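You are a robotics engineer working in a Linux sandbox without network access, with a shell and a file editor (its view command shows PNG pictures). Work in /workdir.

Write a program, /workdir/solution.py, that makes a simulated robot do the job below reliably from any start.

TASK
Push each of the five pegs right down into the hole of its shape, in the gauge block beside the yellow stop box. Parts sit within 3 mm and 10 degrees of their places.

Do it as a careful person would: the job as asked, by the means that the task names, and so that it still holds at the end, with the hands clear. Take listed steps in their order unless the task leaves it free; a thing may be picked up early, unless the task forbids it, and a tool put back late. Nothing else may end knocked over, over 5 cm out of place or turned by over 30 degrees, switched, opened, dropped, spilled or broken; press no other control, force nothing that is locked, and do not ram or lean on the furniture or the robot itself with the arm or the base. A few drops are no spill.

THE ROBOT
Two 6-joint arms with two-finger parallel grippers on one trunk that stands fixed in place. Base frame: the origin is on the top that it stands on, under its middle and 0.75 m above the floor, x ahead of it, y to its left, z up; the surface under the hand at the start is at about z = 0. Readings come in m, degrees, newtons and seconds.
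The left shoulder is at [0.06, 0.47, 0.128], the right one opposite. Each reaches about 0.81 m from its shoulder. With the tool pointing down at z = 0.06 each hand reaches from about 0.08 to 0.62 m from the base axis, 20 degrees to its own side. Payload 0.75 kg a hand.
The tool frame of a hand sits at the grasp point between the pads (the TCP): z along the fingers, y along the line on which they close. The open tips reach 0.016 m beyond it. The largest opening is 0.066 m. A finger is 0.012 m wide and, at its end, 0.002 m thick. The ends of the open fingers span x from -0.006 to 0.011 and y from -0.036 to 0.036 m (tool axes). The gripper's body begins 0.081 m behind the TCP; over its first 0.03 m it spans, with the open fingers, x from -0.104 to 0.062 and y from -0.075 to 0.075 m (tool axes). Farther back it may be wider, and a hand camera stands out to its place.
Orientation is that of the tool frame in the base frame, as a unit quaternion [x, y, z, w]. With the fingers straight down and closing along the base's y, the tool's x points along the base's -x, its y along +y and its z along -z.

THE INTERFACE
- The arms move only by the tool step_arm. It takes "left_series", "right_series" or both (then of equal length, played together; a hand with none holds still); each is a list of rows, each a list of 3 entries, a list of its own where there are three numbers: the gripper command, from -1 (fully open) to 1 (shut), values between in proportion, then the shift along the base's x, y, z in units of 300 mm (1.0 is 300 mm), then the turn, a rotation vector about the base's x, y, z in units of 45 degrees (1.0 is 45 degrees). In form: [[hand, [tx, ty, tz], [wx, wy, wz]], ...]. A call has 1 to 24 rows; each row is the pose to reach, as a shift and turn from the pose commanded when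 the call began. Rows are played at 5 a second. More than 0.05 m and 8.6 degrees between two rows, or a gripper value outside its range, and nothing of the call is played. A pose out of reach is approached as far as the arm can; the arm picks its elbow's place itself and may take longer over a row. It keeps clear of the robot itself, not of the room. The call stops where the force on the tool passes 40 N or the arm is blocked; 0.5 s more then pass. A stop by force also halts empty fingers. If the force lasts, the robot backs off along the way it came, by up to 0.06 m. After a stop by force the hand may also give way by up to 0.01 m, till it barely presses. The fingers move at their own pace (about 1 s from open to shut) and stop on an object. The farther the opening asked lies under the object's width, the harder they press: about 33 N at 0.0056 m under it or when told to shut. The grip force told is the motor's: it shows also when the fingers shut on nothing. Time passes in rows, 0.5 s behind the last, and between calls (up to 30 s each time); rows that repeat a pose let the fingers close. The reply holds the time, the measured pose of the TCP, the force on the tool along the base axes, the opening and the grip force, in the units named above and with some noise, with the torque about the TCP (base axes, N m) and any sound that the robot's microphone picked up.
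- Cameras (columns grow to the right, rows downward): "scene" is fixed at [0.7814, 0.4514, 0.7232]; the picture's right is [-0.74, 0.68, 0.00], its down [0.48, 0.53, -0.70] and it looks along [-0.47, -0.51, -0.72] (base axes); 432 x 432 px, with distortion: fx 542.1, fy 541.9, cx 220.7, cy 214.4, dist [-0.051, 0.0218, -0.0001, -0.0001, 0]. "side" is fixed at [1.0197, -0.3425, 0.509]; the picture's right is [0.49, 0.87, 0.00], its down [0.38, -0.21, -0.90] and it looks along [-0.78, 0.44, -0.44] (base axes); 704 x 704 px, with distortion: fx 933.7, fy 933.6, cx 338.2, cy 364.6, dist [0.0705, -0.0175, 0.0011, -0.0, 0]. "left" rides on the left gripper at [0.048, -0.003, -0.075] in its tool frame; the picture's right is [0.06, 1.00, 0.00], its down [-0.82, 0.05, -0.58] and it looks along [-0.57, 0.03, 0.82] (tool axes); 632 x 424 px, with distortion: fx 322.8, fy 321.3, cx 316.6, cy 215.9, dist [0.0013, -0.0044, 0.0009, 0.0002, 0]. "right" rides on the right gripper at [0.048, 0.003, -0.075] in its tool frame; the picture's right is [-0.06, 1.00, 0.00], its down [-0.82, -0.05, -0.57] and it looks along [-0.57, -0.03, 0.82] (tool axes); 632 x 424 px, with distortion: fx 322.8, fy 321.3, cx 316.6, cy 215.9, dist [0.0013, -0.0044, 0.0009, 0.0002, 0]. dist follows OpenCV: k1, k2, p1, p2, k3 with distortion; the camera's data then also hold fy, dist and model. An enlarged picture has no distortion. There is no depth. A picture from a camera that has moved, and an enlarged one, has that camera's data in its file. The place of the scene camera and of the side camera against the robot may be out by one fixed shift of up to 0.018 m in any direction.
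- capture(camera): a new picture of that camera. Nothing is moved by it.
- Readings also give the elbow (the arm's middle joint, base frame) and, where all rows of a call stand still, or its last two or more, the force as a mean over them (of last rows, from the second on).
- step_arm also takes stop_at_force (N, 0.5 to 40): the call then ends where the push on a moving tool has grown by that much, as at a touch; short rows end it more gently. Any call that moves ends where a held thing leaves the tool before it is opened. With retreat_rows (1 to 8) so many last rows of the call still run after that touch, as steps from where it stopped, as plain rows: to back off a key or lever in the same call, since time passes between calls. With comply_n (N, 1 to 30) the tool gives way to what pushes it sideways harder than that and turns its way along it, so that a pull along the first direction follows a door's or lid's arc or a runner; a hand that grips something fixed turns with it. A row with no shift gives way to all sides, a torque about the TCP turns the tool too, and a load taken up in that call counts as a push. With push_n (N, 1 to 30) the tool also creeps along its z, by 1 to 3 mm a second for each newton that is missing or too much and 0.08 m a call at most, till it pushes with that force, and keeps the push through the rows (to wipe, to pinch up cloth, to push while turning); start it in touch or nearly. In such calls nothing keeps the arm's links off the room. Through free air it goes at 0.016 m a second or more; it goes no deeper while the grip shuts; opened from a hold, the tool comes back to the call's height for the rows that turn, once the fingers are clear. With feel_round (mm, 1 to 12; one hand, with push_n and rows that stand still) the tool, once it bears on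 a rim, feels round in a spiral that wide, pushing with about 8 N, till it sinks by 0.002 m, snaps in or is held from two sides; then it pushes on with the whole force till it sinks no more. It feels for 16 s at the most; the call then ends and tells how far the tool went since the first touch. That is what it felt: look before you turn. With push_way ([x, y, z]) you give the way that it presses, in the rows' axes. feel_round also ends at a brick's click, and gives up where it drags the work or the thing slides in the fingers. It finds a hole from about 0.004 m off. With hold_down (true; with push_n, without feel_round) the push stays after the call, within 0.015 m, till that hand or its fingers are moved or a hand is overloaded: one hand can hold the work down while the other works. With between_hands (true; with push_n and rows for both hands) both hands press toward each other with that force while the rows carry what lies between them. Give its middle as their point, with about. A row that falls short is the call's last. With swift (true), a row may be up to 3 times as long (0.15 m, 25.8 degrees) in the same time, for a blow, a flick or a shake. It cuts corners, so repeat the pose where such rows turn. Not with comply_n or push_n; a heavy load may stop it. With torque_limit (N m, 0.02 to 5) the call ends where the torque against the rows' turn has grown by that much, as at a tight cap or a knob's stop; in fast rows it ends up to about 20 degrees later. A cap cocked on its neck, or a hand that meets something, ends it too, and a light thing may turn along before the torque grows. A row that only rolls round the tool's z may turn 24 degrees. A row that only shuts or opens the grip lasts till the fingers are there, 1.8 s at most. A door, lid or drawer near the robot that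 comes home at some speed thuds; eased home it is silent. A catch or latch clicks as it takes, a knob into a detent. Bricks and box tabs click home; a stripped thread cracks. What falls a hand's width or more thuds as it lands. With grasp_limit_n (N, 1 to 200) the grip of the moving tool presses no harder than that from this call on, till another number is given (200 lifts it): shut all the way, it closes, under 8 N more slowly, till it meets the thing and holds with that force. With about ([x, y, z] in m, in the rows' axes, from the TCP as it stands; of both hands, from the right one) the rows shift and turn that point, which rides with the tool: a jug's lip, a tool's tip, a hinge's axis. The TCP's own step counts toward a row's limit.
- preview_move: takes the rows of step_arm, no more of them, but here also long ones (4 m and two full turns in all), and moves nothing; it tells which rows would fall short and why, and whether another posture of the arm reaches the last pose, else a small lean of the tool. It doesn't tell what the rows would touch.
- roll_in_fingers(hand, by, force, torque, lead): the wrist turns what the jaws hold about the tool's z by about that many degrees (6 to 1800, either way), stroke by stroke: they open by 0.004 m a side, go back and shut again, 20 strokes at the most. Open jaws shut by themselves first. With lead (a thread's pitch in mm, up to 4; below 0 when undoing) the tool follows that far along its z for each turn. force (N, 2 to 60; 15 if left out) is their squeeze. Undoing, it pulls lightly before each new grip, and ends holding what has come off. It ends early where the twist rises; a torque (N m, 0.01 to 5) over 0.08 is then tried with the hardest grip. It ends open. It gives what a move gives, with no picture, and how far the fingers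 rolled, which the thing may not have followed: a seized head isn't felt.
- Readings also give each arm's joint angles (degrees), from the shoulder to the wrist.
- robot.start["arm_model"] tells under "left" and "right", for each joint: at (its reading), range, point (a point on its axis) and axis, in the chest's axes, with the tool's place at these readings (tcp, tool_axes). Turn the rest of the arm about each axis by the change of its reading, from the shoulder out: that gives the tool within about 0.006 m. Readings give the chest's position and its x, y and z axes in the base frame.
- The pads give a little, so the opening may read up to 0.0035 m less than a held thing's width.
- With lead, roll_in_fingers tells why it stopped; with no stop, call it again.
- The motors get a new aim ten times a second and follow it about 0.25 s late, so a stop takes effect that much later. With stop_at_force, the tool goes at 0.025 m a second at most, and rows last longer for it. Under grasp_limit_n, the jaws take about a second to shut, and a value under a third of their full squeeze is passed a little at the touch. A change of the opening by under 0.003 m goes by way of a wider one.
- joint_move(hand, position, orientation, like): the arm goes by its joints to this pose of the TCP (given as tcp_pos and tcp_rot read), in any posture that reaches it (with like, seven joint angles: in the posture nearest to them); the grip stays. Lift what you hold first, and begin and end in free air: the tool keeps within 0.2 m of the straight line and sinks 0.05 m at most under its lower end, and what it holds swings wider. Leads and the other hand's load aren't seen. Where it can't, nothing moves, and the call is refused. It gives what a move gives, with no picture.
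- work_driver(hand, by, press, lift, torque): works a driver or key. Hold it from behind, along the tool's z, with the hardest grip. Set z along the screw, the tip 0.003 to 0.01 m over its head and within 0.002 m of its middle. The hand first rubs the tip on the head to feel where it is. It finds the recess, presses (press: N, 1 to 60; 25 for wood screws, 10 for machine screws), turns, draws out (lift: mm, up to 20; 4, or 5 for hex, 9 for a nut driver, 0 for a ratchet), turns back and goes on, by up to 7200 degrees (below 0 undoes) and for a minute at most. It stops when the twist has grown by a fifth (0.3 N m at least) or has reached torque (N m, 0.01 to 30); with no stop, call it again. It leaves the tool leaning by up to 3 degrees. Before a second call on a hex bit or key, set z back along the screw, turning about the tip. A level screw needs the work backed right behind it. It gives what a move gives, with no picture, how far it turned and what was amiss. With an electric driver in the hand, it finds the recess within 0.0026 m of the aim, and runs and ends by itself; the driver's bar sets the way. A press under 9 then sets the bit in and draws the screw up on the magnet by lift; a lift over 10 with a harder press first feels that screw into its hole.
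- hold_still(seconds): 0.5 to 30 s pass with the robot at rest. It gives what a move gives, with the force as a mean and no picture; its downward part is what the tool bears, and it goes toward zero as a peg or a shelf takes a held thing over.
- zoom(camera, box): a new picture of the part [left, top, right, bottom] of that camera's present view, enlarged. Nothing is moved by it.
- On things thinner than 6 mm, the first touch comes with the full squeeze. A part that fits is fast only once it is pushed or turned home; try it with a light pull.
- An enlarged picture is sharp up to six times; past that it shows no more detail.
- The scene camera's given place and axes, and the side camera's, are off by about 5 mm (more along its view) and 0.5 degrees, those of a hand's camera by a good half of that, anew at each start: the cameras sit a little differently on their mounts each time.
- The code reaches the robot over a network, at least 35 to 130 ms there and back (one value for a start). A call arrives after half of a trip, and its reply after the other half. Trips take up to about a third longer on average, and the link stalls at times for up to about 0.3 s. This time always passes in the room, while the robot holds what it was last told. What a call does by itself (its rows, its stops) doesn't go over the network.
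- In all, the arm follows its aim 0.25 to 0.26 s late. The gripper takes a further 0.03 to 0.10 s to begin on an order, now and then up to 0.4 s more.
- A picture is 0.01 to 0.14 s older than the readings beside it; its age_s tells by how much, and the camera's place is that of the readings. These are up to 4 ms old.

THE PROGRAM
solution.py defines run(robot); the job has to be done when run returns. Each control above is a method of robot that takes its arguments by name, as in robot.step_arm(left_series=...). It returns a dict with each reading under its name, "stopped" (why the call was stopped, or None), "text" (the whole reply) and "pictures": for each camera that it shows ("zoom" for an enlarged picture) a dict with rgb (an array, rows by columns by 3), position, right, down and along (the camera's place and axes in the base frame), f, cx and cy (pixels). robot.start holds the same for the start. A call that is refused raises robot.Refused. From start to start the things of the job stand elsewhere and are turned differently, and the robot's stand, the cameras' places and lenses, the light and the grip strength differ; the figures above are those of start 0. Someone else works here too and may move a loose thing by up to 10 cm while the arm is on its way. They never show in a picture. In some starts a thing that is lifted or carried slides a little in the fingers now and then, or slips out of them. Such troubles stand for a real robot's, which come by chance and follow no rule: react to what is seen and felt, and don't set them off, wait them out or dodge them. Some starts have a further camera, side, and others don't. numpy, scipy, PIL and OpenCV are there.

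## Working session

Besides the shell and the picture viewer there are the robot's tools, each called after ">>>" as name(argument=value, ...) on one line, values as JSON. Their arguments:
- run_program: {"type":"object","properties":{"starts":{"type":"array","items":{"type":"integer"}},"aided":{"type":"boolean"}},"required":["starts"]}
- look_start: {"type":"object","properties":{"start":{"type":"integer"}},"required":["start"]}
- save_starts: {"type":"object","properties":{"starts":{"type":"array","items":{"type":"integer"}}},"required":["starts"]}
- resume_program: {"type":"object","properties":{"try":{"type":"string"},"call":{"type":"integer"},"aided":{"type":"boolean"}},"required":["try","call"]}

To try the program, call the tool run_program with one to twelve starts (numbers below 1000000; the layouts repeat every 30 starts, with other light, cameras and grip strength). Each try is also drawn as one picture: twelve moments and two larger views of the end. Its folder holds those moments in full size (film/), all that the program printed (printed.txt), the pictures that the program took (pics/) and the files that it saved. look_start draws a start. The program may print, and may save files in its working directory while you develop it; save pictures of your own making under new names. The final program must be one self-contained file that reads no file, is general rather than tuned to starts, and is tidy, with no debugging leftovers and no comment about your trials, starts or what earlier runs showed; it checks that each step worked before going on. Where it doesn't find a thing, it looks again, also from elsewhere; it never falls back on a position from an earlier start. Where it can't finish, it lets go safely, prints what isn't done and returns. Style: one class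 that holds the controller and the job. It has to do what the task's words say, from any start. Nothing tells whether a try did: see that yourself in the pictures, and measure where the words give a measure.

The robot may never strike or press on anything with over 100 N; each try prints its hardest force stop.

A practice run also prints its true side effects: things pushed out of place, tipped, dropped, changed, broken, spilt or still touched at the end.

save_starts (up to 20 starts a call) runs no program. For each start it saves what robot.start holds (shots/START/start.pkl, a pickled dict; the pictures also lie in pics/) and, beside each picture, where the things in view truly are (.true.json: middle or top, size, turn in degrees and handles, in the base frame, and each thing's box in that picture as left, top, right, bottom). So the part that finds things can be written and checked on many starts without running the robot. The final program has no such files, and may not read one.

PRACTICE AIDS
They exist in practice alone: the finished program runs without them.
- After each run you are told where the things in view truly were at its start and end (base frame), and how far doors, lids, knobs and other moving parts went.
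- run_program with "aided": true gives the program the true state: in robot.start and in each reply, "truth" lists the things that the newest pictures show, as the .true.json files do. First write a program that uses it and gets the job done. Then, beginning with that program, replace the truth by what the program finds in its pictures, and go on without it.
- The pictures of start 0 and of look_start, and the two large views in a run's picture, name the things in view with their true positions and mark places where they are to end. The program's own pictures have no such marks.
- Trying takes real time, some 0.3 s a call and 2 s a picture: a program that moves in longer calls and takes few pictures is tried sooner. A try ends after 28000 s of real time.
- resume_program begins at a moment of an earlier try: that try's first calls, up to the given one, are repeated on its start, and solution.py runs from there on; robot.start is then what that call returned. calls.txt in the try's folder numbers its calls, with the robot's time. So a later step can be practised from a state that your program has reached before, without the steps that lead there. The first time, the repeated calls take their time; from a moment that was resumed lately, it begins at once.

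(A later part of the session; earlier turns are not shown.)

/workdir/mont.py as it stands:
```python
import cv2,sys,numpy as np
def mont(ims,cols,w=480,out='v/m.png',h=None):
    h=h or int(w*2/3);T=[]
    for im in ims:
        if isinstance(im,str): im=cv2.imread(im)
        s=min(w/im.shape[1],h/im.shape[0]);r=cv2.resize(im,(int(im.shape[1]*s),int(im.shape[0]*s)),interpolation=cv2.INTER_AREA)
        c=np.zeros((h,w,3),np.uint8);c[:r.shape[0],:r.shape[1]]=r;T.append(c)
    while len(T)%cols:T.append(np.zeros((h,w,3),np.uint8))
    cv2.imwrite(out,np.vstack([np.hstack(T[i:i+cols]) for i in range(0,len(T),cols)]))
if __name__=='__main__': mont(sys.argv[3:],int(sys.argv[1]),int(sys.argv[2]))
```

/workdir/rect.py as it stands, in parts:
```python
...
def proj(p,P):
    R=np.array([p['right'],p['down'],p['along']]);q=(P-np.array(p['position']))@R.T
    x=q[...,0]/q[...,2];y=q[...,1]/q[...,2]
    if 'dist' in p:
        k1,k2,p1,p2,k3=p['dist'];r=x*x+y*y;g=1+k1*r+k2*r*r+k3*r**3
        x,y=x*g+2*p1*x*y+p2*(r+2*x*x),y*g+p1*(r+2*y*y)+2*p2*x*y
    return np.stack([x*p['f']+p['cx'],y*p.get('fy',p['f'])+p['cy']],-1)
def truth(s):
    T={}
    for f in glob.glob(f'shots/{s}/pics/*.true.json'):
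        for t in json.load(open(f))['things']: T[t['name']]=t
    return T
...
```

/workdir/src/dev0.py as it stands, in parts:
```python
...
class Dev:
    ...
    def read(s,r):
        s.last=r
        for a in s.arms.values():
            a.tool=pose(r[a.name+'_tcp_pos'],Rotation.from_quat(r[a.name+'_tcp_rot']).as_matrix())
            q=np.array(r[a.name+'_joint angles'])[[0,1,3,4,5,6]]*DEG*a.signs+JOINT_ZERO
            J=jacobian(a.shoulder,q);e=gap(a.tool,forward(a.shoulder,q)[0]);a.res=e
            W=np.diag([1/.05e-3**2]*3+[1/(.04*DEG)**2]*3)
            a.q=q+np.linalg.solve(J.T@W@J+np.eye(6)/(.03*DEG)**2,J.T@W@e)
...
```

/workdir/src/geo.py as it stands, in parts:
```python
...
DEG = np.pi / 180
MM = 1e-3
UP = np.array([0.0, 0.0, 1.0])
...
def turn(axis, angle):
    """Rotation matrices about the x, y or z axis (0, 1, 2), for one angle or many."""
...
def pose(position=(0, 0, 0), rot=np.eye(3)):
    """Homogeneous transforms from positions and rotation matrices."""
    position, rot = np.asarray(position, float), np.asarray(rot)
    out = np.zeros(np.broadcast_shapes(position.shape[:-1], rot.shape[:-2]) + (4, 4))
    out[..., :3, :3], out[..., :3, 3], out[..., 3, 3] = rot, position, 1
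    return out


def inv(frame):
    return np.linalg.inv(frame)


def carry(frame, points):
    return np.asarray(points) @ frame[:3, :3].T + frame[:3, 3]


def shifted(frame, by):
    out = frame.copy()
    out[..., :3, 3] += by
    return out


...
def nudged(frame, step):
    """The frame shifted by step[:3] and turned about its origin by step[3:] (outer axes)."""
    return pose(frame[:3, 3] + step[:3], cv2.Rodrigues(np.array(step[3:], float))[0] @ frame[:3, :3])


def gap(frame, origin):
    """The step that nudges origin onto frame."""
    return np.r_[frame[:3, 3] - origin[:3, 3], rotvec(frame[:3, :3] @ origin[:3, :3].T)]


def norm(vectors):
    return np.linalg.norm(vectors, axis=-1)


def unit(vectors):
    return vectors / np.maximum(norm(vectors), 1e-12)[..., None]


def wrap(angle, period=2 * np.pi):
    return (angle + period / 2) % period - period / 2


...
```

View /workdir/v/m.png

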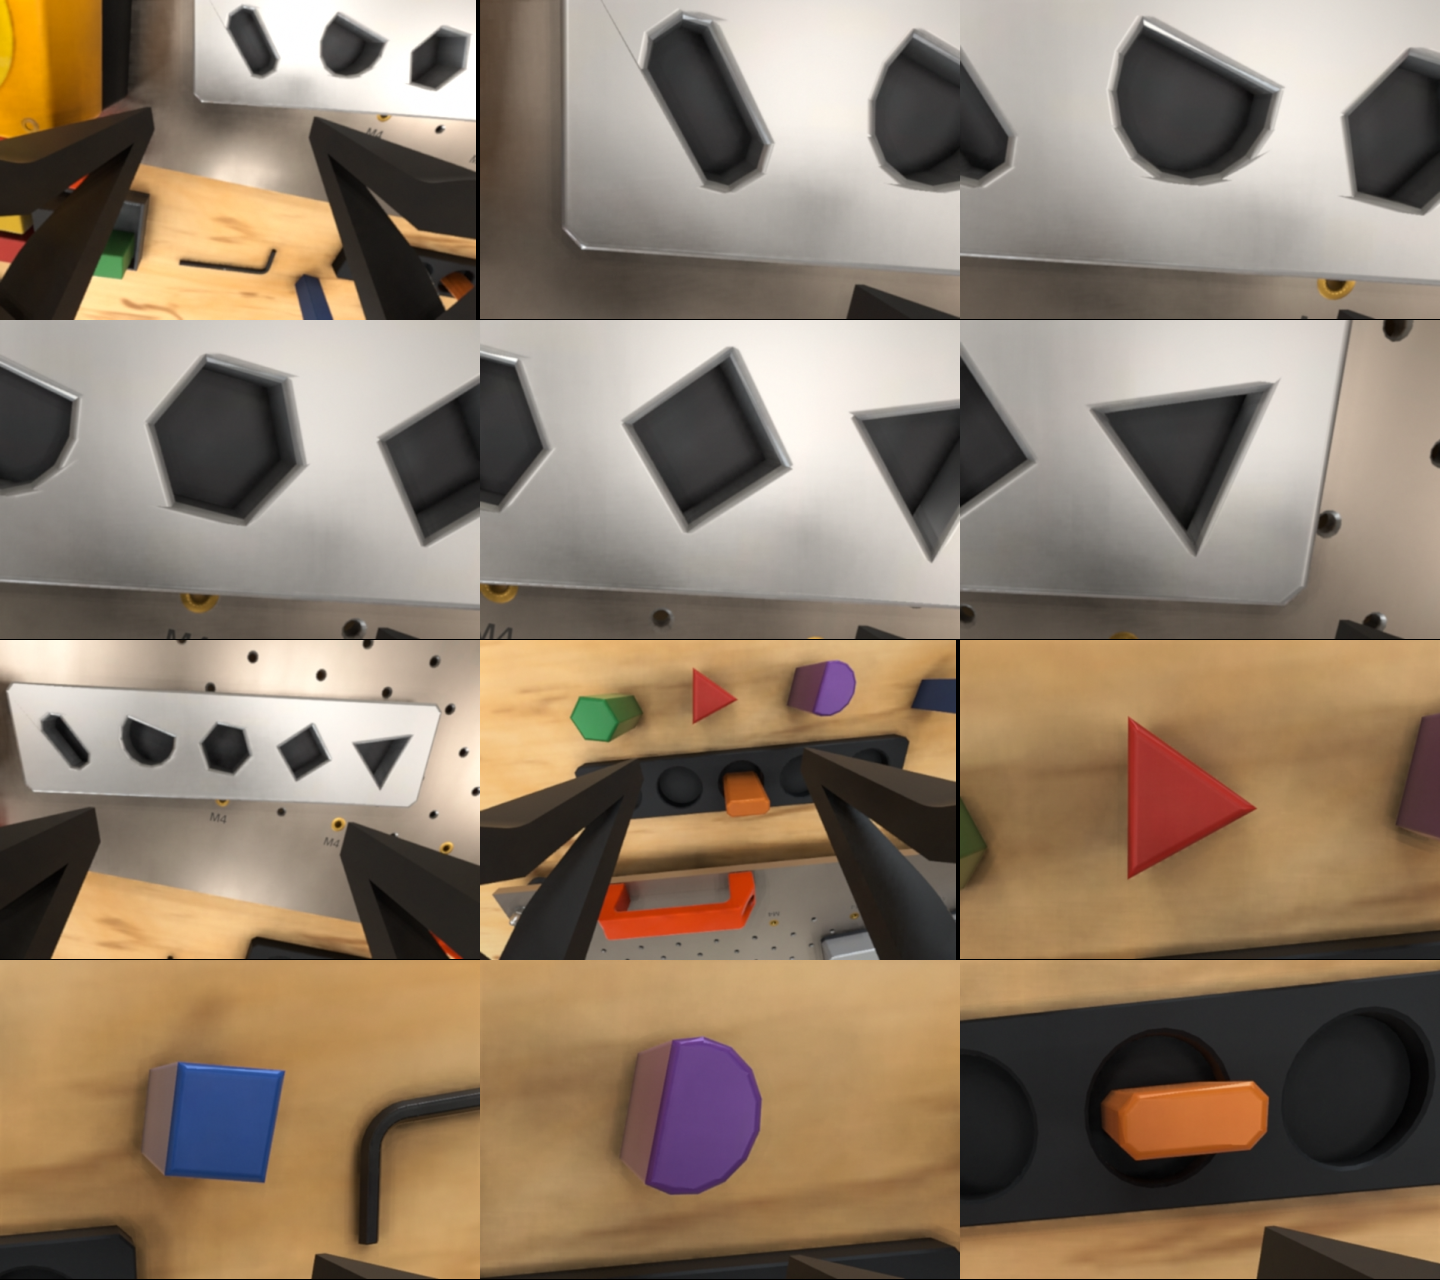

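```bash
cd /workdir && python3 -c "
from mont import *
f=[]
for s in (0,5,7,12,20,28):
    f+=[f'runs/006_start{s}/pics/00{k}_zoom.png' for k in (4,5,6,7)]
mont(f,6,260,'v/m.png',260)"
```

```text
(no output)
```

View /workdir/v/m.png

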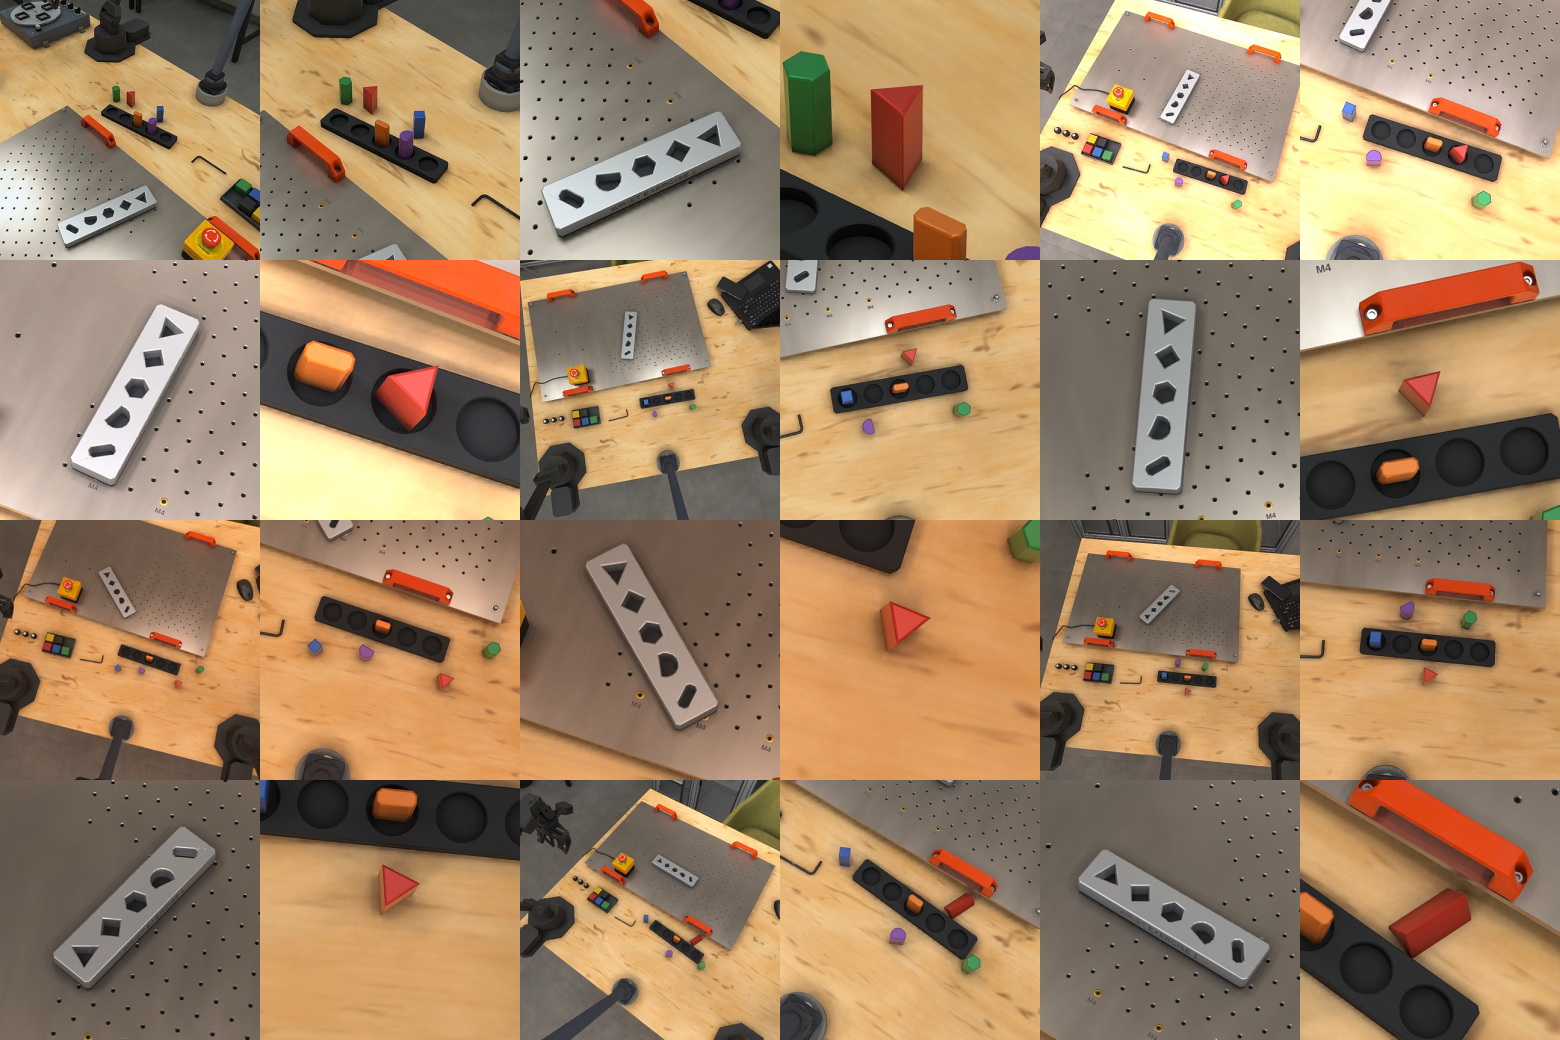

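```bash
cd /workdir && cat > src/shapes.py <<'E'

# ---------------------------------------------------------------- shapes

def ring(radius, degrees):
    return radius * np.c_[np.cos(np.multiply(degrees, DEG)), np.sin(np.multiply(degrees, DEG))]


def cut_rectangle(length, width, cut):
    x, y = length / 2, width / 2
    half = np.array([[x, cut - y], [x, y - cut], [x - cut, y], [cut - x, y]])
    return np.vstack([half, -half])


def side_normals(outline):
    return unit(np.roll(outline, -1, 0) - outline) @ [[0, -1], [1, 0]]


def widened(outline, by):
    after = side_normals(outline)
    before = np.roll(after, 1, 0)
    return outline + by * (before + after) / (1 + (before * after).sum(1))[:, None]


def at_height(outline, z):
    return np.c_[outline, np.full(len(outline), z)]


def hull(corners):
    """A convex solid: its corners, and its faces as rows of outward normal and offset."""
    return Record(corners=corners, faces=np.unique(ConvexHull(corners).equations.round(7), axis=0))


def slab(outline, bottom, top):
    return hull(np.vstack([at_height(outline, bottom), at_height(outline, top)]))


def edge_points(starts, ends, first, second, spacing, weight=1.0):
    """Rows of point, direction, the normals of both faces, and weight, along straight edges."""
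    rows = []
    for a, b, m, n in zip(*np.broadcast_arrays(starts, ends, first, second)):
        count = max(1, round(norm(b - a) / spacing))
        rows += [np.r_[a + (b - a) * (k + 0.5) / count, unit(b - a), m, n, weight] for k in range(count)]
    return np.array(rows)


def loop_points(outline, z, first, second, spacing, weight=1.0):
    corners = at_height(outline, z)
    return edge_points(corners, np.roll(corners, -1, 0), first, second, spacing, weight)


def peg_shape(outline, length, bevel):
    """A prism standing on its origin, bevelled at the top."""
    sides = at_height(side_normals(outline), 0)
    slopes, top = unit(sides + UP), widened(outline, -bevel)
    shape = hull(np.vstack([at_height(outline, 0), at_height(outline, length - bevel), at_height(top, length)]))
    shape.edges = np.vstack([
        loop_points(top, length, UP, slopes, 1.5 * MM),
        loop_points(outline, length - bevel, slopes, sides, 1.5 * MM),
        loop_points(outline, 0, sides, -UP, 1.5 * MM),
        edge_points(at_height(outline, 0), at_height(outline, length - bevel), sides, np.roll(sides, 1, 0), 2 * MM)])
    return shape


def block_shape(outline, holes, chamfer):
    """The top of the block, with the two rims of each chamfered hole."""
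    shape = slab(outline, -BLOCK_HEIGHT, 0)
    rims = [loop_points(outline, 0, UP, UP, 4 * MM, 0.5)]
    for hole in holes:
        slopes = unit(UP - at_height(side_normals(hole), 0))
        rims += [loop_points(widened(hole, chamfer), 0, UP, UP, 1.5 * MM),
                 loop_points(hole, -chamfer, slopes, slopes, 1.5 * MM)]
    shape.edges = np.vstack(rims)
    return shape

E
cat > dev.py <<'E'
import pickle,glob,json,time,sys
from scipy.spatial import ConvexHull
for _f in ('geo','shapes'): exec(open(f'/workdir/src/{_f}.py').read())
from mont import mont
np.set_printoptions(precision=2,suppress=True,linewidth=200)
E
python3 - <<'E'
import sys;sys.path.insert(0,'/workdir')
from rect import *
for s in (0,1,2,3):
    T=truth(s)
    for k,t in T.items():
        if s==0 or 'peg' in k or 'stop box'==k[-8:] or 'plate' in k or 'handle' in k: print(s,k,{a:b for a,b in t.items() if a not in('name','box')})
E
```

```text
0 gauge block {'centre': [0.559, 0.137, 0.044], 'size': [0.23, 0.056, 0.024], 'yaw': -15.0, 'tilt': 0, 'foot_top_z': [0.032, 0.056]}
0 triangular peg {'centre': [0.228, -0.15, 0.028], 'size': [0.025, 0.029, 0.055], 'yaw': -4.0, 'tilt': 0, 'foot_top_z': [0.0, 0.055]}
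0 square peg {'centre': [0.213, -0.036, 0.028], 'size': [0.02, 0.02, 0.055], 'yaw': 140.0, 'tilt': 0, 'foot_top_z': [0.0, 0.055]}
0 hexagonal peg {'centre': [0.252, -0.203, 0.028], 'size': [0.023, 0.027, 0.055], 'yaw': -87.0, 'tilt': 0, 'foot_top_z': [0.0, 0.055]}
0 half-round peg {'centre': [0.273, -0.012, 0.032], 'size': [0.02, 0.028, 0.055], 'yaw': -77.0, 'tilt': 0, 'foot_top_z': [0.004, 0.059]}
0 flat peg {'centre': [0.284, -0.061, 0.032], 'size': [0.028, 0.012, 0.055], 'yaw': -77.0, 'tilt': 0, 'foot_top_z': [0.004, 0.059]}
0 yellow box stop release knob {'centre': [0.463, 0.346, 0.124], 'handles': [[0.463, 0.346, 0.124]], 'moves': 'turns', 'axis': [0.0, 0.0, -1.0], 'pivot': [0.463, 0.346, 0.1], 'now': -0.0, 'shut_open': [0.0, 40.0]}
0 hex key {'centre': [0.245, 0.19, 0.003], 'size': [0.095, 0.036, 0.005], 'yaw': -86.0, 'tilt': 0, 'foot_top_z': [0.0, 0.005], 'handles': [[0.229, 0.198, 0.003]]}
0 yellow box stop button {'centre': [0.463, 0.346, 0.112], 'handles': [[0.463, 0.346, 0.128]], 'moves': 'slides', 'axis': [0.0, 0.0, -1.0], 'now': -0.0, 'shut_open': [0.0, 0.005]}
0 green practice cube {'centre': [0.243, 0.297, 0.018], 'size': [0.03, 0.03, 0.03], 'yaw': -88.0, 'tilt': 0, 'foot_top_z': [0.003, 0.033]}
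0 peg rack {'centre': [0.284, -0.061, 0.007], 'size': [0.26, 0.05, 0.014], 'yaw': -77.0, 'tilt': 0, 'foot_top_z': [0.0, 0.014]}
0 black practice cube {'centre': [0.281, 0.335, 0.018], 'size': [0.03, 0.03, 0.03], 'yaw': -89.0, 'tilt': 0, 'foot_top_z': [0.003, 0.033]}
0 blue practice cube {'centre': [0.243, 0.335, 0.018], 'size': [0.03, 0.03, 0.03], 'yaw': -90.0, 'tilt': 0, 'foot_top_z': [0.003, 0.033]}
0 yellow stop box {'centre': [0.463, 0.353, 0.073], 'size': [0.089, 0.072, 0.081], 'yaw': -88.0, 'tilt': 0, 'foot_top_z': [0.032, 0.113]}
0 cube tray {'centre': [0.262, 0.335, 0.008], 'size': [0.122, 0.084, 0.016], 'yaw': -90.0, 'tilt': 0, 'foot_top_z': [0.0, 0.016]}
0 yellow practice cube {'centre': [0.281, 0.373, 0.018], 'size': [0.03, 0.03, 0.03], 'yaw': -91.0, 'tilt': 0, 'foot_top_z': [0.003, 0.033]}
1 triangular peg {'centre': [0.277, -0.106, 0.028], 'size': [0.025, 0.029, 0.055], 'yaw': -55.0, 'tilt': 0, 'foot_top_z': [0.0, 0.055]}
1 square peg {'centre': [0.207, 0.096, 0.028], 'size': [0.02, 0.02, 0.055], 'yaw': -126.0, 'tilt': 0, 'foot_top_z': [0.0, 0.055]}
1 hexagonal peg {'centre': [0.174, -0.196, 0.028], 'size': [0.023, 0.027, 0.055], 'yaw': -128.0, 'tilt': 0, 'foot_top_z': [0.0, 0.055]}
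1 half-round peg {'centre': [0.164, 0.01, 0.028], 'size': [0.02, 0.028, 0.055], 'yaw': 39.0, 'tilt': 0, 'foot_top_z': [0.0, 0.055]}
1 flat peg {'centre': [0.23, -0.05, 0.032], 'size': [0.028, 0.012, 0.055], 'yaw': -90.0, 'tilt': 0, 'foot_top_z': [0.004, 0.059]}
1 peg rack {'centre': [0.23, -0.05, 0.007], 'size': [0.26, 0.05, 0.014], 'yaw': -90.0, 'tilt': 0, 'foot_top_z': [0.0, 0.014]}
1 yellow stop box {'centre': [0.415, 0.357, 0.073], 'size': [0.089, 0.072, 0.081], 'yaw': -90.0, 'tilt': 0, 'foot_top_z': [0.032, 0.113]}
2 triangular peg {'centre': [0.227, -0.052, 0.028], 'size': [0.025, 0.029, 0.055], 'yaw': -11.0, 'tilt': 0, 'foot_top_z': [0.0, 0.055]}
2 square peg {'centre': [0.22, 0.088, 0.028], 'size': [0.02, 0.02, 0.055], 'yaw': -9.0, 'tilt': 0, 'foot_top_z': [0.0, 0.055]}
2 hexagonal peg {'centre': [0.224, -0.17, 0.028], 'size': [0.023, 0.027, 0.055], 'yaw': -68.0, 'tilt': 0, 'foot_top_z': [0.0, 0.055]}
2 half-round peg {'centre': [0.229, 0.014, 0.028], 'size': [0.02, 0.028, 0.055], 'yaw': 38.0, 'tilt': 0, 'foot_top_z': [0.0, 0.055]}
2 flat peg {'centre': [0.28, -0.05, 0.032], 'size': [0.028, 0.012, 0.055], 'yaw': -90.0, 'tilt': 0, 'foot_top_z': [0.004, 0.059]}
2 peg rack {'centre': [0.28, -0.05, 0.007], 'size': [0.26, 0.05, 0.014], 'yaw': -90.0, 'tilt': 0, 'foot_top_z': [0.0, 0.014]}
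2 yellow stop box {'centre': [0.463, 0.326, 0.073], 'size': [0.089, 0.072, 0.081], 'yaw': -89.0, 'tilt': 0, 'foot_top_z': [0.032, 0.113]}
3 triangular peg {'centre': [0.214, -0.065, 0.028], 'size': [0.025, 0.029, 0.055], 'yaw': -98.0, 'tilt': 0, 'foot_top_z': [0.0, 0.055]}
3 square peg {'centre': [0.228, 0.095, 0.028], 'size': [0.02, 0.02, 0.055], 'yaw': 171.0, 'tilt': 0, 'foot_top_z': [0.0, 0.055]}
3 hexagonal peg {'centre': [0.219, -0.133, 0.028], 'size': [0.023, 0.027, 0.055], 'yaw': 109.0, 'tilt': 0, 'foot_top_z': [0.0, 0.055]}
3 half-round peg {'centre': [0.216, 0.001, 0.028], 'size': [0.02, 0.028, 0.055], 'yaw': 77.0, 'tilt': 0, 'foot_top_z': [0.0, 0.055]}
3 flat peg {'centre': [0.28, -0.05, 0.032], 'size': [0.028, 0.012, 0.055], 'yaw': -90.0, 'tilt': 0, 'foot_top_z': [0.004, 0.059]}
3 yellow stop box {'centre': [0.427, 0.331, 0.073], 'size': [0.089, 0.072, 0.081], 'yaw': -89.0, 'tilt': 0, 'foot_top_z': [0.032, 0.113]}
3 peg rack {'centre': [0.28, -0.05, 0.007], 'size': [0.26, 0.05, 0.014], 'yaw': -90.0, 'tilt': 0, 'foot_top_z': [0.0, 0.014]}
```

```bash
cd /workdir && python3 - <<'E'
s=open('src/shapes.py').read()
s=s.replace('''def edge_points(starts, ends, first, second, spacing, weight=1.0):
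    """Rows of point, direction, the normals of both faces, and weight, along straight edges."""
    rows = []
    for a, b, m, n in zip(*np.broadcast_arrays(starts, ends, first, second)):
        count = max(1, round(norm(b - a) / spacing))
        rows += [np.r_[a + (b - a) * (k + 0.5) / count, unit(b - a), m, n, weight] for k in range(count)]
    return np.array(rows)


def loop_points(outline, z, first, second, spacing, weight=1.0):
    corners = at_height(outline, z)
    return edge_points(corners, np.roll(corners, -1, 0), first, second, spacing, weight)
''','''def edge_points(starts, ends, first, second, inside, spacing=1.5 * MM):
    """Along straight edges: point, direction, the normals of both faces, and a point inside the part."""
    rows = []
    for a, b, m, n in zip(*np.broadcast_arrays(starts, ends, first, second)):
        count = max(1, round(norm(b - a) / spacing))
        rows += [[a + (b - a) * (k + 0.5) / count, unit(b - a), m, n, inside] for k in range(count)]
    return np.array(rows)


def loop_points(outline, z, *rest):
    corners = at_height(outline, z)
    return edge_points(corners, np.roll(corners, -1, 0), *rest)
''')
s=s[:s.index('def peg_shape')]+'''def peg_shape(outline, length, bevel):
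    """A prism standing on its origin, bevelled at the top."""
    sides, middle = at_height(side_normals(outline), 0), UP * length / 2
    slopes, top = unit(sides + UP), widened(outline, -bevel)
    foot, neck = at_height(outline, 0), at_height(outline, length - bevel)
    shape = hull(np.vstack([foot, neck, at_height(top, length)]))
    shape.edges = np.vstack([loop_points(top, length, UP, slopes, middle),
                             loop_points(outline, length - bevel, slopes, sides, middle),
                             loop_points(outline, 0, sides, -UP, middle),
                             edge_points(foot, neck, sides, np.roll(sides, 1, 0), middle, 2 * MM)])
    return shape


def block_shape(outline, height, holes, chamfer):
    """A block hanging from its origin, with the two rims of each chamfered hole."""
    shape = slab(outline, -height, 0)
    rims = [loop_points(outline, 0, UP, UP, UP * 0, 6 * MM)]
    for hole in holes:
        slopes, middle = unit(UP - at_height(side_normals(hole), 0)), np.r_[hole.mean(0), 0]
        rims += [loop_points(widened(hole, chamfer), 0, UP, -UP, middle),
                 loop_points(hole, -chamfer, slopes, slopes, middle)]
    shape.edges = np.vstack(rims)
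    return shape

'''
open('src/shapes.py','w').write(s)
E
cat > src/vision.py <<'E'

# ---------------------------------------------------------------- vision
# A body is a Record with a frame and a shape; a view is a Record with a frame and a picture.

def camera_frame(picture):
    axes = np.array([picture["right"], picture["down"], picture["along"]]).T
    return pose(picture["position"], Rotation.from_matrix(axes).as_matrix())


def make_view(picture, frame):
    image = cv2.GaussianBlur(np.asarray(picture["rgb"], np.float32) / 255, (0, 0), 0.9)
    grain = np.percentile(norm(np.diff(image, axis=1)), 40)
    return Record(image=image, f=picture["f"], centre=np.array([picture["cx"], picture["cy"]]),
                  frame=frame, faint=max(4 * grain, 0.012))


def project(view, points):
    local = carry(inv(view.frame), points)
    return view.centre + view.f * local[..., :2] / np.maximum(local[..., 2:], 1e-3)


def cast(view, pixels, z):
    """Where the rays through these pixels meet a level plane."""
    flat = (np.asarray(pixels, float) - view.centre) / view.f
    rays = np.concatenate([flat, np.ones_like(flat[..., :1])], -1) @ view.frame[:3, :3].T
    return view.frame[:3, 3] + rays * (z - view.frame[2, 3]) / np.minimum(rays[..., 2:], -1e-3)


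def in_picture(view, pixels, border=0):
    return np.all((pixels > border) & (pixels < np.array(view.image.shape[1::-1]) - 1 - border), axis=-1)


def sample(image, pixels):
    return cv2.remap(image, np.asarray(pixels, np.float32), None, cv2.INTER_LINEAR, borderMode=cv2.BORDER_REPLICATE)


def hidden(eye, points, bodies, margin):
    """Which points have one of the bodies, grown by the margin, between them and the eye."""
    out = np.zeros(len(points), bool)
    for body in bodies:
        local, faces = inv(body.frame), body.shape.faces
        start = carry(local, eye)
        slope = (carry(local, points) - start) @ faces[:, :3].T + 1e-12
        reach = (margin - faces[:, 3] - faces[:, :3] @ start) / slope
        enter = np.where(slope < 0, reach, 0).max(1)
        out |= enter < np.where(slope > 0, reach, 1).min(1).clip(max=1)
    return out


def visible_edges(view, shape, frame, blockers=(), border=3):
    """The edge points that face the camera, with their outward normals in the picture."""
    edges = shape.edges @ frame[:3, :3].T
    points, eye = edges[:, 0] + frame[:3, 3], view.frame[:3, 3]
    facing = np.einsum("nk,njk->nj", unit(eye - points), edges[:, 2:4]) > 0.02
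    crease = (edges[:, 2] * edges[:, 3]).sum(1)
    outline = facing[:, 0] != facing[:, 1]
    pixels = project(view, points)
    keep = (outline | facing[:, 0] & ((crease < 0.8) | (crease > 0.999))) & in_picture(view, pixels, border)
    keep[keep] = ~hidden(eye, points[keep], blockers, 1 * MM)
    edges, points, pixels, outline = edges[keep], points[keep], pixels[keep], outline[keep]
    along = project(view, points + edges[:, 1] * MM) - pixels
    normals = unit(along) @ [[0, -1], [1, 0]]
    normals *= np.where((normals * (pixels - project(view, edges[:, 4] + frame[:3, 3]))).sum(1) < 0, -1, 1)[:, None]
    weights = np.minimum(1, 1.5 * norm(along) * norm(points - eye) / (view.f * MM)) * np.where(outline, 1, 0.6)
    return Record(points=points, pixels=pixels, normals=normals, outline=outline, weights=weights)


def edge_offsets(view, seen, width):
    """For each edge point: how far along its normal the picture has an edge, and how surely."""
    steps = np.arange(-int(2.5 * width) - 3, int(2.5 * width) + 4)
    line = seen.pixels[:, None] + steps[:, None] * seen.normals[:, None]
    aside = (seen.normals @ [[0, -1], [1, 0]])[:, None] * 1.5
    left, middle, right = (sample(view.image, line + k * aside) for k in (-1, 0, 1))
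    profile = (left + middle + right) / 3
    slope = norm(profile[:, 2:] - profile[:, :-2]) / 2
    clean = np.maximum(slope - norm(left - right)[:, 1:-1] / 3, 0)[:, 1:-1]
    before, here, after = slope[:, :-2], slope[:, 1:-1], slope[:, 2:]
    offsets = steps[2:-2] + 0.5 * (after - before) / np.maximum(2 * here - before - after, 1e-6)
    chance = ((here > before) & (here >= after)) * clean / (clean + view.faint) * np.exp(-0.5 * (offsets / width) ** 2)
    total = chance.sum(1)
    return (chance * offsets).sum(1) / np.maximum(total, 1e-9), total / (total + 0.25)


def fit(sights, slack, widths=(6, 5, 4, 3, 3, 2.2, 2.2, 1.6, 1.6, 1.2, 1.2, 1.2)):
    """Move views and bodies until model edges lie on picture edges.

    sights: (view, body, blockers); slack: (view or body, its six standard deviations).
    """
    place = {id(thing): slice(6 * k, 6 * k + 6) for k, (thing, _) in enumerate(slack)}
    priors = [thing.frame for thing, _ in slack]
    stiffness = 1 / np.concatenate([deviation for _, deviation in slack]) ** 2
    for width in widths:
        normal = np.diag(stiffness)
        pull = stiffness * np.concatenate([gap(prior, thing.frame) for prior, (thing, _) in zip(priors, slack)])
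        for view, body, blockers in sights:
            seen = visible_edges(view, body.shape, body.frame, blockers)
            if len(seen.points) == 0:
                continue
            offsets, trust = edge_offsets(view, seen, width)
            local = carry(inv(view.frame), seen.points)
            across = np.c_[seen.normals, -(seen.normals * local[:, :2]).sum(1) / local[:, 2]]
            across = view.f / local[:, 2:] * across @ view.frame[:3, :3].T
            rows = np.zeros((len(local), len(stiffness)))
            for thing, sign in ((body, 1), (view, -1)):
                if id(thing) in place:
                    rows[:, place[id(thing)]] = sign * np.c_[across, np.cross(seen.points - thing.frame[:3, 3], across)]
            weights = trust * seen.weights / (2 + width) ** 2
            normal += rows.T @ (weights[:, None] * rows)
            pull += rows.T @ (weights * offsets)
        step = np.linalg.solve(normal, pull)
        for thing, _ in slack:
            thing.frame = nudged(thing.frame, step[place[id(thing)]])
    return np.sqrt(np.diag(np.linalg.inv(normal))).reshape(-1, 6)


def tint(image, colour):
    """How much each pixel looks like a peg of this colour; with no colour, how dark it is."""
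    if colour is None:
        return -np.log(image.mean(2) + 0.03) / 1.2
    hue, saturation, _ = cv2.split(cv2.cvtColor(image, cv2.COLOR_RGB2HSV))
    off = np.abs(wrap(hue - colour.hue, 360)) / colour.spread
    return np.clip(2 - off, 0, 1) * np.clip((saturation - colour.pale) / 0.15, 0, 1)


def match(view, body, blockers=()):
    """How well a body lies in a view: the share of its edges found, and its contrast in colour."""
    seen = visible_edges(view, body.shape, body.frame, blockers)
    if seen.outline.sum() < 12:
        return Record(edges=0, contrast=0, score=0, count=0)
    edges = np.average(edge_offsets(view, seen, 1.0)[1], weights=seen.weights) / 0.8
    step = seen.normals * (2.5 * MM * view.f / norm(seen.points - view.frame[:3, 3]))[:, None]
    inside, outside = tint(sample(view.image, np.array([seen.pixels - step, seen.pixels + step])), body.colour)
    contrast = np.average((inside - outside).clip(-1, 1), weights=seen.weights * seen.outline)
    return Record(edges=edges, contrast=contrast, score=edges + contrast / 2, count=seen.weights.sum())


def search(view, body, frames, reach, blockers=(), grain=0.8 * MM, keep=3):
    """Slide each guessed pose of a body across the picture; return the best poses."""
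    eye = view.frame[:3, 3]
    scale = min(1.0, carry(inv(view.frame), frames[len(frames) // 2][:3, 3])[2] / (view.f * grain))
    span = max(2, round(reach / grain))
    image = cv2.resize(cv2.GaussianBlur(view.image, (0, 0), 0.4 / scale), None, fx=scale, fy=scale)
    dx, dy = (cv2.Sobel(image, -1, *order, scale=1 / 8) for order in ((1, 0), (0, 1)))
    cue = cv2.GaussianBlur(tint(image, body.colour), (0, 0), 0.8)
    grid = np.stack(np.meshgrid(np.arange(image.shape[1]), np.arange(image.shape[0])), -1)
    layers = []
    for cos, sin in ring(1, np.arange(16) * 22.5).astype(np.float32):
        clean = np.maximum(norm(dx * cos + dy * sin) - norm(dy * cos - dx * sin), 0)
        edge = cv2.GaussianBlur(clean / (clean + 0.03), (0, 0), 0.7)
        step = 2.5 * np.array([cos, sin])
        layers += [edge, edge + (sample(cue, grid - step) - sample(cue, grid + step)).clip(-1, 1)]
    layers = np.pad(np.array(layers), ((0, 0), (2 * span,) * 2, (2 * span,) * 2), constant_values=0.1)
    windows = np.lib.stride_tricks.sliding_window_view(layers, (2 * span + 1,) * 2, (1, 2))
    found = []
    for frame in frames:
        seen = visible_edges(view, body.shape, frame, blockers, border=(1 - span) / scale)
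        if len(seen.points) < 20:
            continue
        way = np.round(np.arctan2(seen.normals[:, 1], seen.normals[:, 0]) / (22.5 * DEG)).astype(int) % 16
        u, v = (np.round((seen.pixels + 0.5) * scale - 0.5).astype(int) + span).T
        u, v = u.clip(0, windows.shape[2] - 1), v.clip(0, windows.shape[1] - 1)
        scores = np.tensordot(np.float32(seen.weights / (seen.weights.sum() + 10)),
                              windows[2 * way + seen.outline, v, u], 1)
        middle = seen.points.mean(0)
        for _ in range(min(keep, 2)):
            row, column = np.unravel_index(scores.argmax(), scores.shape)
            slide = view.frame[:3, :2] @ [column - span, row - span] * (middle - eye) @ view.frame[:3, 2] \
                if False else view.frame[:3, :2] @ [column - span, row - span] * ((middle - eye) @ view.frame[:3, 2])
            found.append((scores[row, column], shifted(frame, slide / (scale * view.f))))
            scores[max(row - 4, 0):row + 5, max(column - 4, 0):column + 5] = -1
    return [frame for _, frame in sorted(found, key=lambda item: -item[0])[:keep]]

E
python3 - <<'E'
s=open('/workdir/src/vision.py').read()
s=s.replace('''            slide = view.frame[:3, :2] @ [column - span, row - span] * (middle - eye) @ view.frame[:3, 2] \\
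                if False else view.frame[:3, :2] @ [column - span, row - span] * ((middle - eye) @ view.frame[:3, 2])
''','''            slide = view.frame[:3, :2] @ [column - span, row - span] * ((middle - eye) @ view.frame[:3, 2])
''')
open('/workdir/src/vision.py','w').write(s)
E
cat > src/parts.py <<'E'

# ---------------------------------------------------------------- the parts

PEG_LENGTH, PEG_BEVEL, CHAMFER, CLEARANCE = 55 * MM, 1.2 * MM, 1.2 * MM, 0.3 * MM
BLOCK_TOP, HOLE_DEPTH = 56 * MM, 20 * MM
ARC = np.degrees(np.arccos(-6 / 14))


def kind(outline, symmetry, hue, spread, pale, place, twist):
    return Record(outline=outline * MM, symmetry=symmetry, shape=peg_shape(outline * MM, PEG_LENGTH, PEG_BEVEL),
                  colour=Record(hue=hue, spread=spread, pale=pale), hole=pose([place * MM, 0, 0], turn(2, twist * DEG)))


KINDS = {
    "triangular": kind(ring(17, [0, 120, 240]), 3, 0, 9, 0.35, -88, -20),
    "square": kind(ring(10 * 2 ** 0.5, [45, 135, 225, 315]), 4, 220, 22, 0.2, -44, 35),
    "hexagonal": kind(ring(13.5, np.arange(6) * 60), 6, 120, 35, 0.15, 0, -10),
    "half-round": kind(ring(14, np.linspace(-ARC, ARC, 11)), 1, 285, 32, 0.15, 44, 70),
    "flat": kind(cut_rectangle(28, 12, 3.5), 2, 22, 6, 0.5, 88, 125),
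}
BLOCK = block_shape(cut_rectangle(229, 55, 4) * MM, 24 * MM,
                    [carry(k.hole, at_height(widened(k.outline, CLEARANCE), 0))[:, :2] for k in KINDS.values()], CHAMFER)

E
cat > dev.py <<'E'
import pickle,glob,json,time,sys
from scipy.spatial import ConvexHull
for _f in ('geo','shapes','vision','parts'): exec(compile(open(f'/workdir/src/{_f}.py').read(),_f,'exec'))
from mont import mont
from rect import truth
np.set_printoptions(precision=2,suppress=True,linewidth=200)
def dv(m,d,z=None,t=None): return np.r_[m*MM,m*MM,(m if z is None else z)*MM,(d if t is None else t)*DEG,(d if t is None else t)*DEG,d*DEG]
def draw(view,items,k=2):
    im=cv2.resize((view.image[...,::-1]*255).astype(np.uint8),None,fx=k,fy=k,interpolation=cv2.INTER_CUBIC)
    for b,bl in items:
        s=visible_edges(view,b.shape,b.frame,bl)
        if not len(s.points):continue
        o,t=edge_offsets(view,s,1.2)
        for p,tt in zip(s.pixels,t): cv2.circle(im,tuple((((p+.5)*k-.5)*16).astype(int).tolist()),16,(0,255,0) if tt>.4 else (255,0,255),-1,cv2.LINE_AA,4)
    return im
def blockbody(T):
    b=T['gauge block'];return Record(shape=BLOCK,colour=None,frame=pose(b['centre'][:2]+[BLOCK_TOP],turn(2,b['yaw']*DEG)))
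def pegbody(T,n):
    b=T[n+' peg'];k=KINDS[n];off={'triangular':60,'hexagonal':30}.get(n,0)
    c=np.array(b['centre']);R=turn(2,(b['yaw']+off)*DEG)
    d={'triangular':-4.2,'half-round':-4}.get(n,0)*MM
    if n=='triangular': c=c-turn(2,b['yaw']*DEG)[:,0]*d
    else: c=c+R[:,0]*d
    return Record(name=n,shape=k.shape,colour=k.colour,frame=pose([c[0],c[1],b['foot_top_z'][0]],R))
def fmt(g): return np.r_[g[:3]/MM,g[3:]/DEG]
E
cat > t1.py <<'E'
from dev import *
L=pickle.load(open('runs/005_start3/log.pkl','rb'));T=truth(3)
Z=[(t,r['pictures']['zoom']) for t,r in L if t.startswith('zoom')]
ims=[];views=[]
for t,p in Z[:11]:
    v=make_view(p,camera_frame(p));B=blockbody(T);B0=B.frame;t0=time.time()
    best=None
    for F in search(v,B,[B0@pose(rot=turn(2,a*DEG)) for a in(-4,0,4)],.03):
        B.frame=F;fit([(v,B,[])],[(B,dv(8,4))]);m=match(v,B)
        if best is None or m.score>best[0].score:best=m,B.frame
    m,B.frame=best;v.frame=B0@inv(B.frame)@v.frame;B.frame=B0
    print(t,fmt(gap(v.frame,camera_frame(p))),'%.2f %.2f %d'%(m.edges,m.contrast,m.count),'%.3f'%v.faint,'%.2fs'%(time.time()-t0))
    ims.append(draw(v,[(B,[])]));views.append(v)
pickle.dump((views,B0),open('v/t1.pkl','wb'))
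mont(ims[:6],2,780)
E
python3 t1.py
```

```text
zoom left [214, 0, 472, 173] [ 5.56  2.95 -1.23 -2.31  4.01 -3.6 ] 0.51 0.90 146 0.012 0.26s
zoom left [228, 0, 466, 159] [-12.37  -0.62   1.21  -1.36  -1.93   4.99] 0.43 0.78 193 0.012 0.24s
zoom left [228, 0, 466, 160] [ 0.94  0.09  0.48 -1.47  2.14  1.36] 0.67 0.83 196 0.012 0.24s
zoom left [226, 0, 467, 161] [-1.12  0.71 -0.71 -1.68  1.09  1.07] 0.71 0.90 207 0.012 0.25s
zoom left [225, 2, 466, 164] [-5.    1.91 -0.77 -2.14 -0.75  0.46] 0.72 0.87 156 0.012 0.22s
zoom left [122, 0, 527, 271] [ 6.36  4.78 -0.52 -3.56  3.36 -0.12] 0.57 0.75 523 0.012 0.59sTraceback (most recent call last):
  File "/workdir/t1.py", line 11, in <module>
    m,B.frame=best;v.frame=B0@inv(B.frame)@v.frame;B.frame=B0
    ^^^^^^^^^
TypeError: cannot unpack non-iterable NoneType object
```

View /workdir/v/m.png

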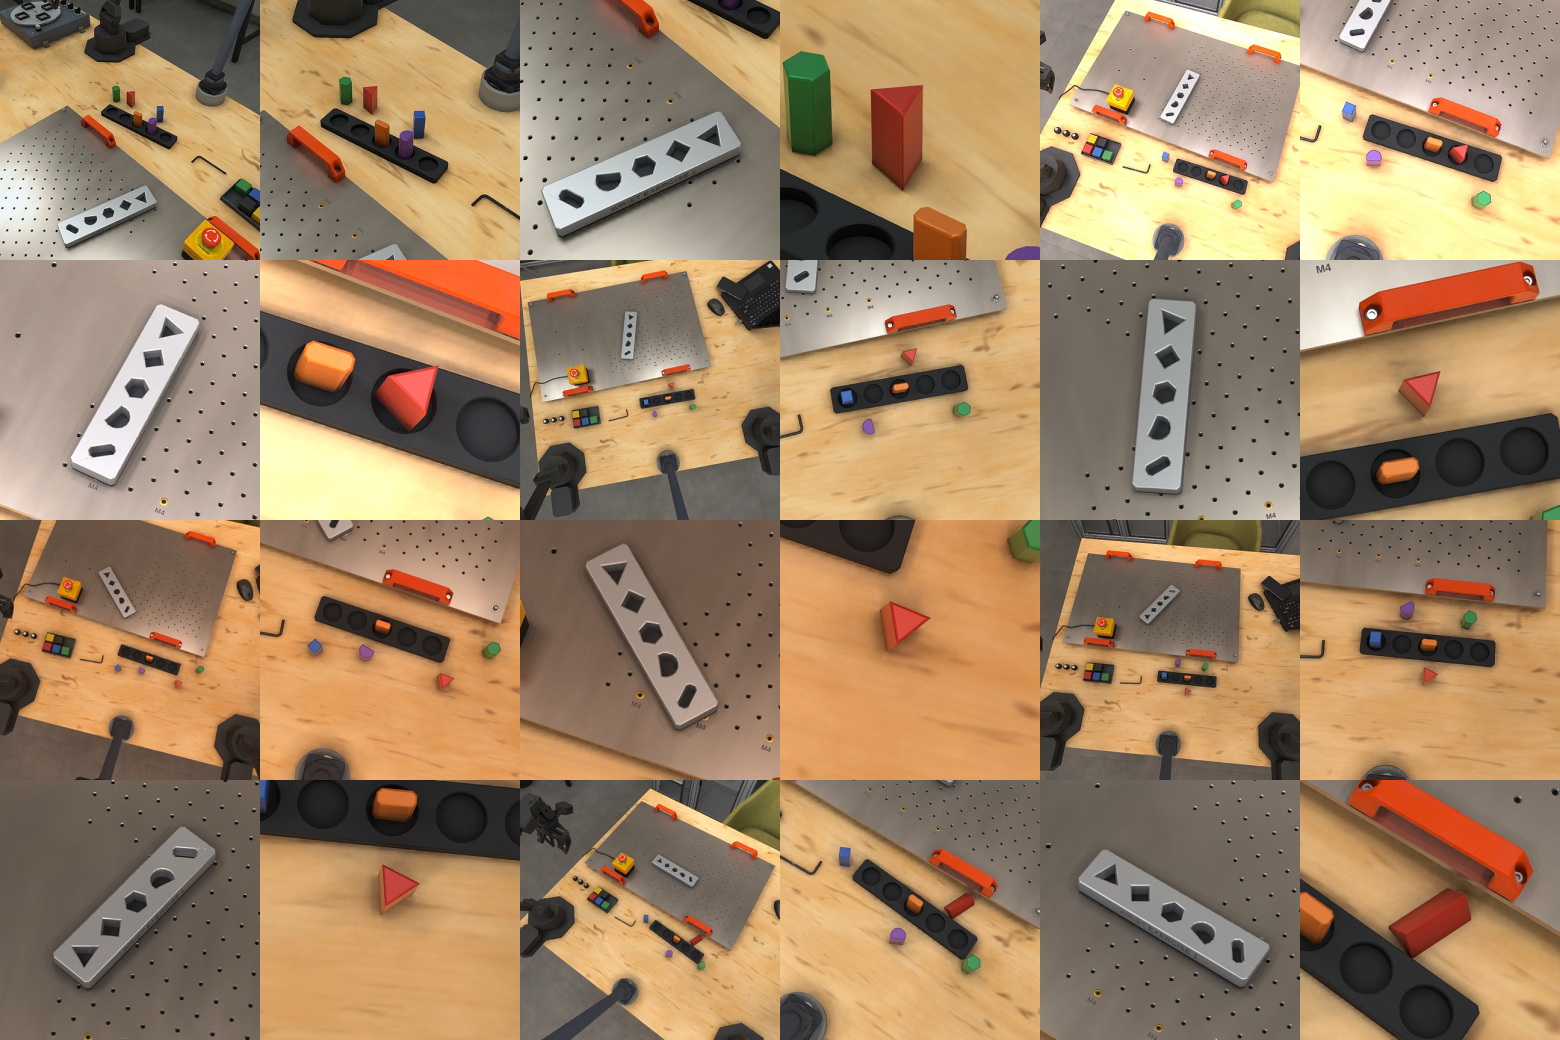

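```bash
cd /workdir && sed -i 's/Z\[:11\]/Z[:6]/' t1.py && python3 t1.py >/dev/null
```

```text
(no output)
```

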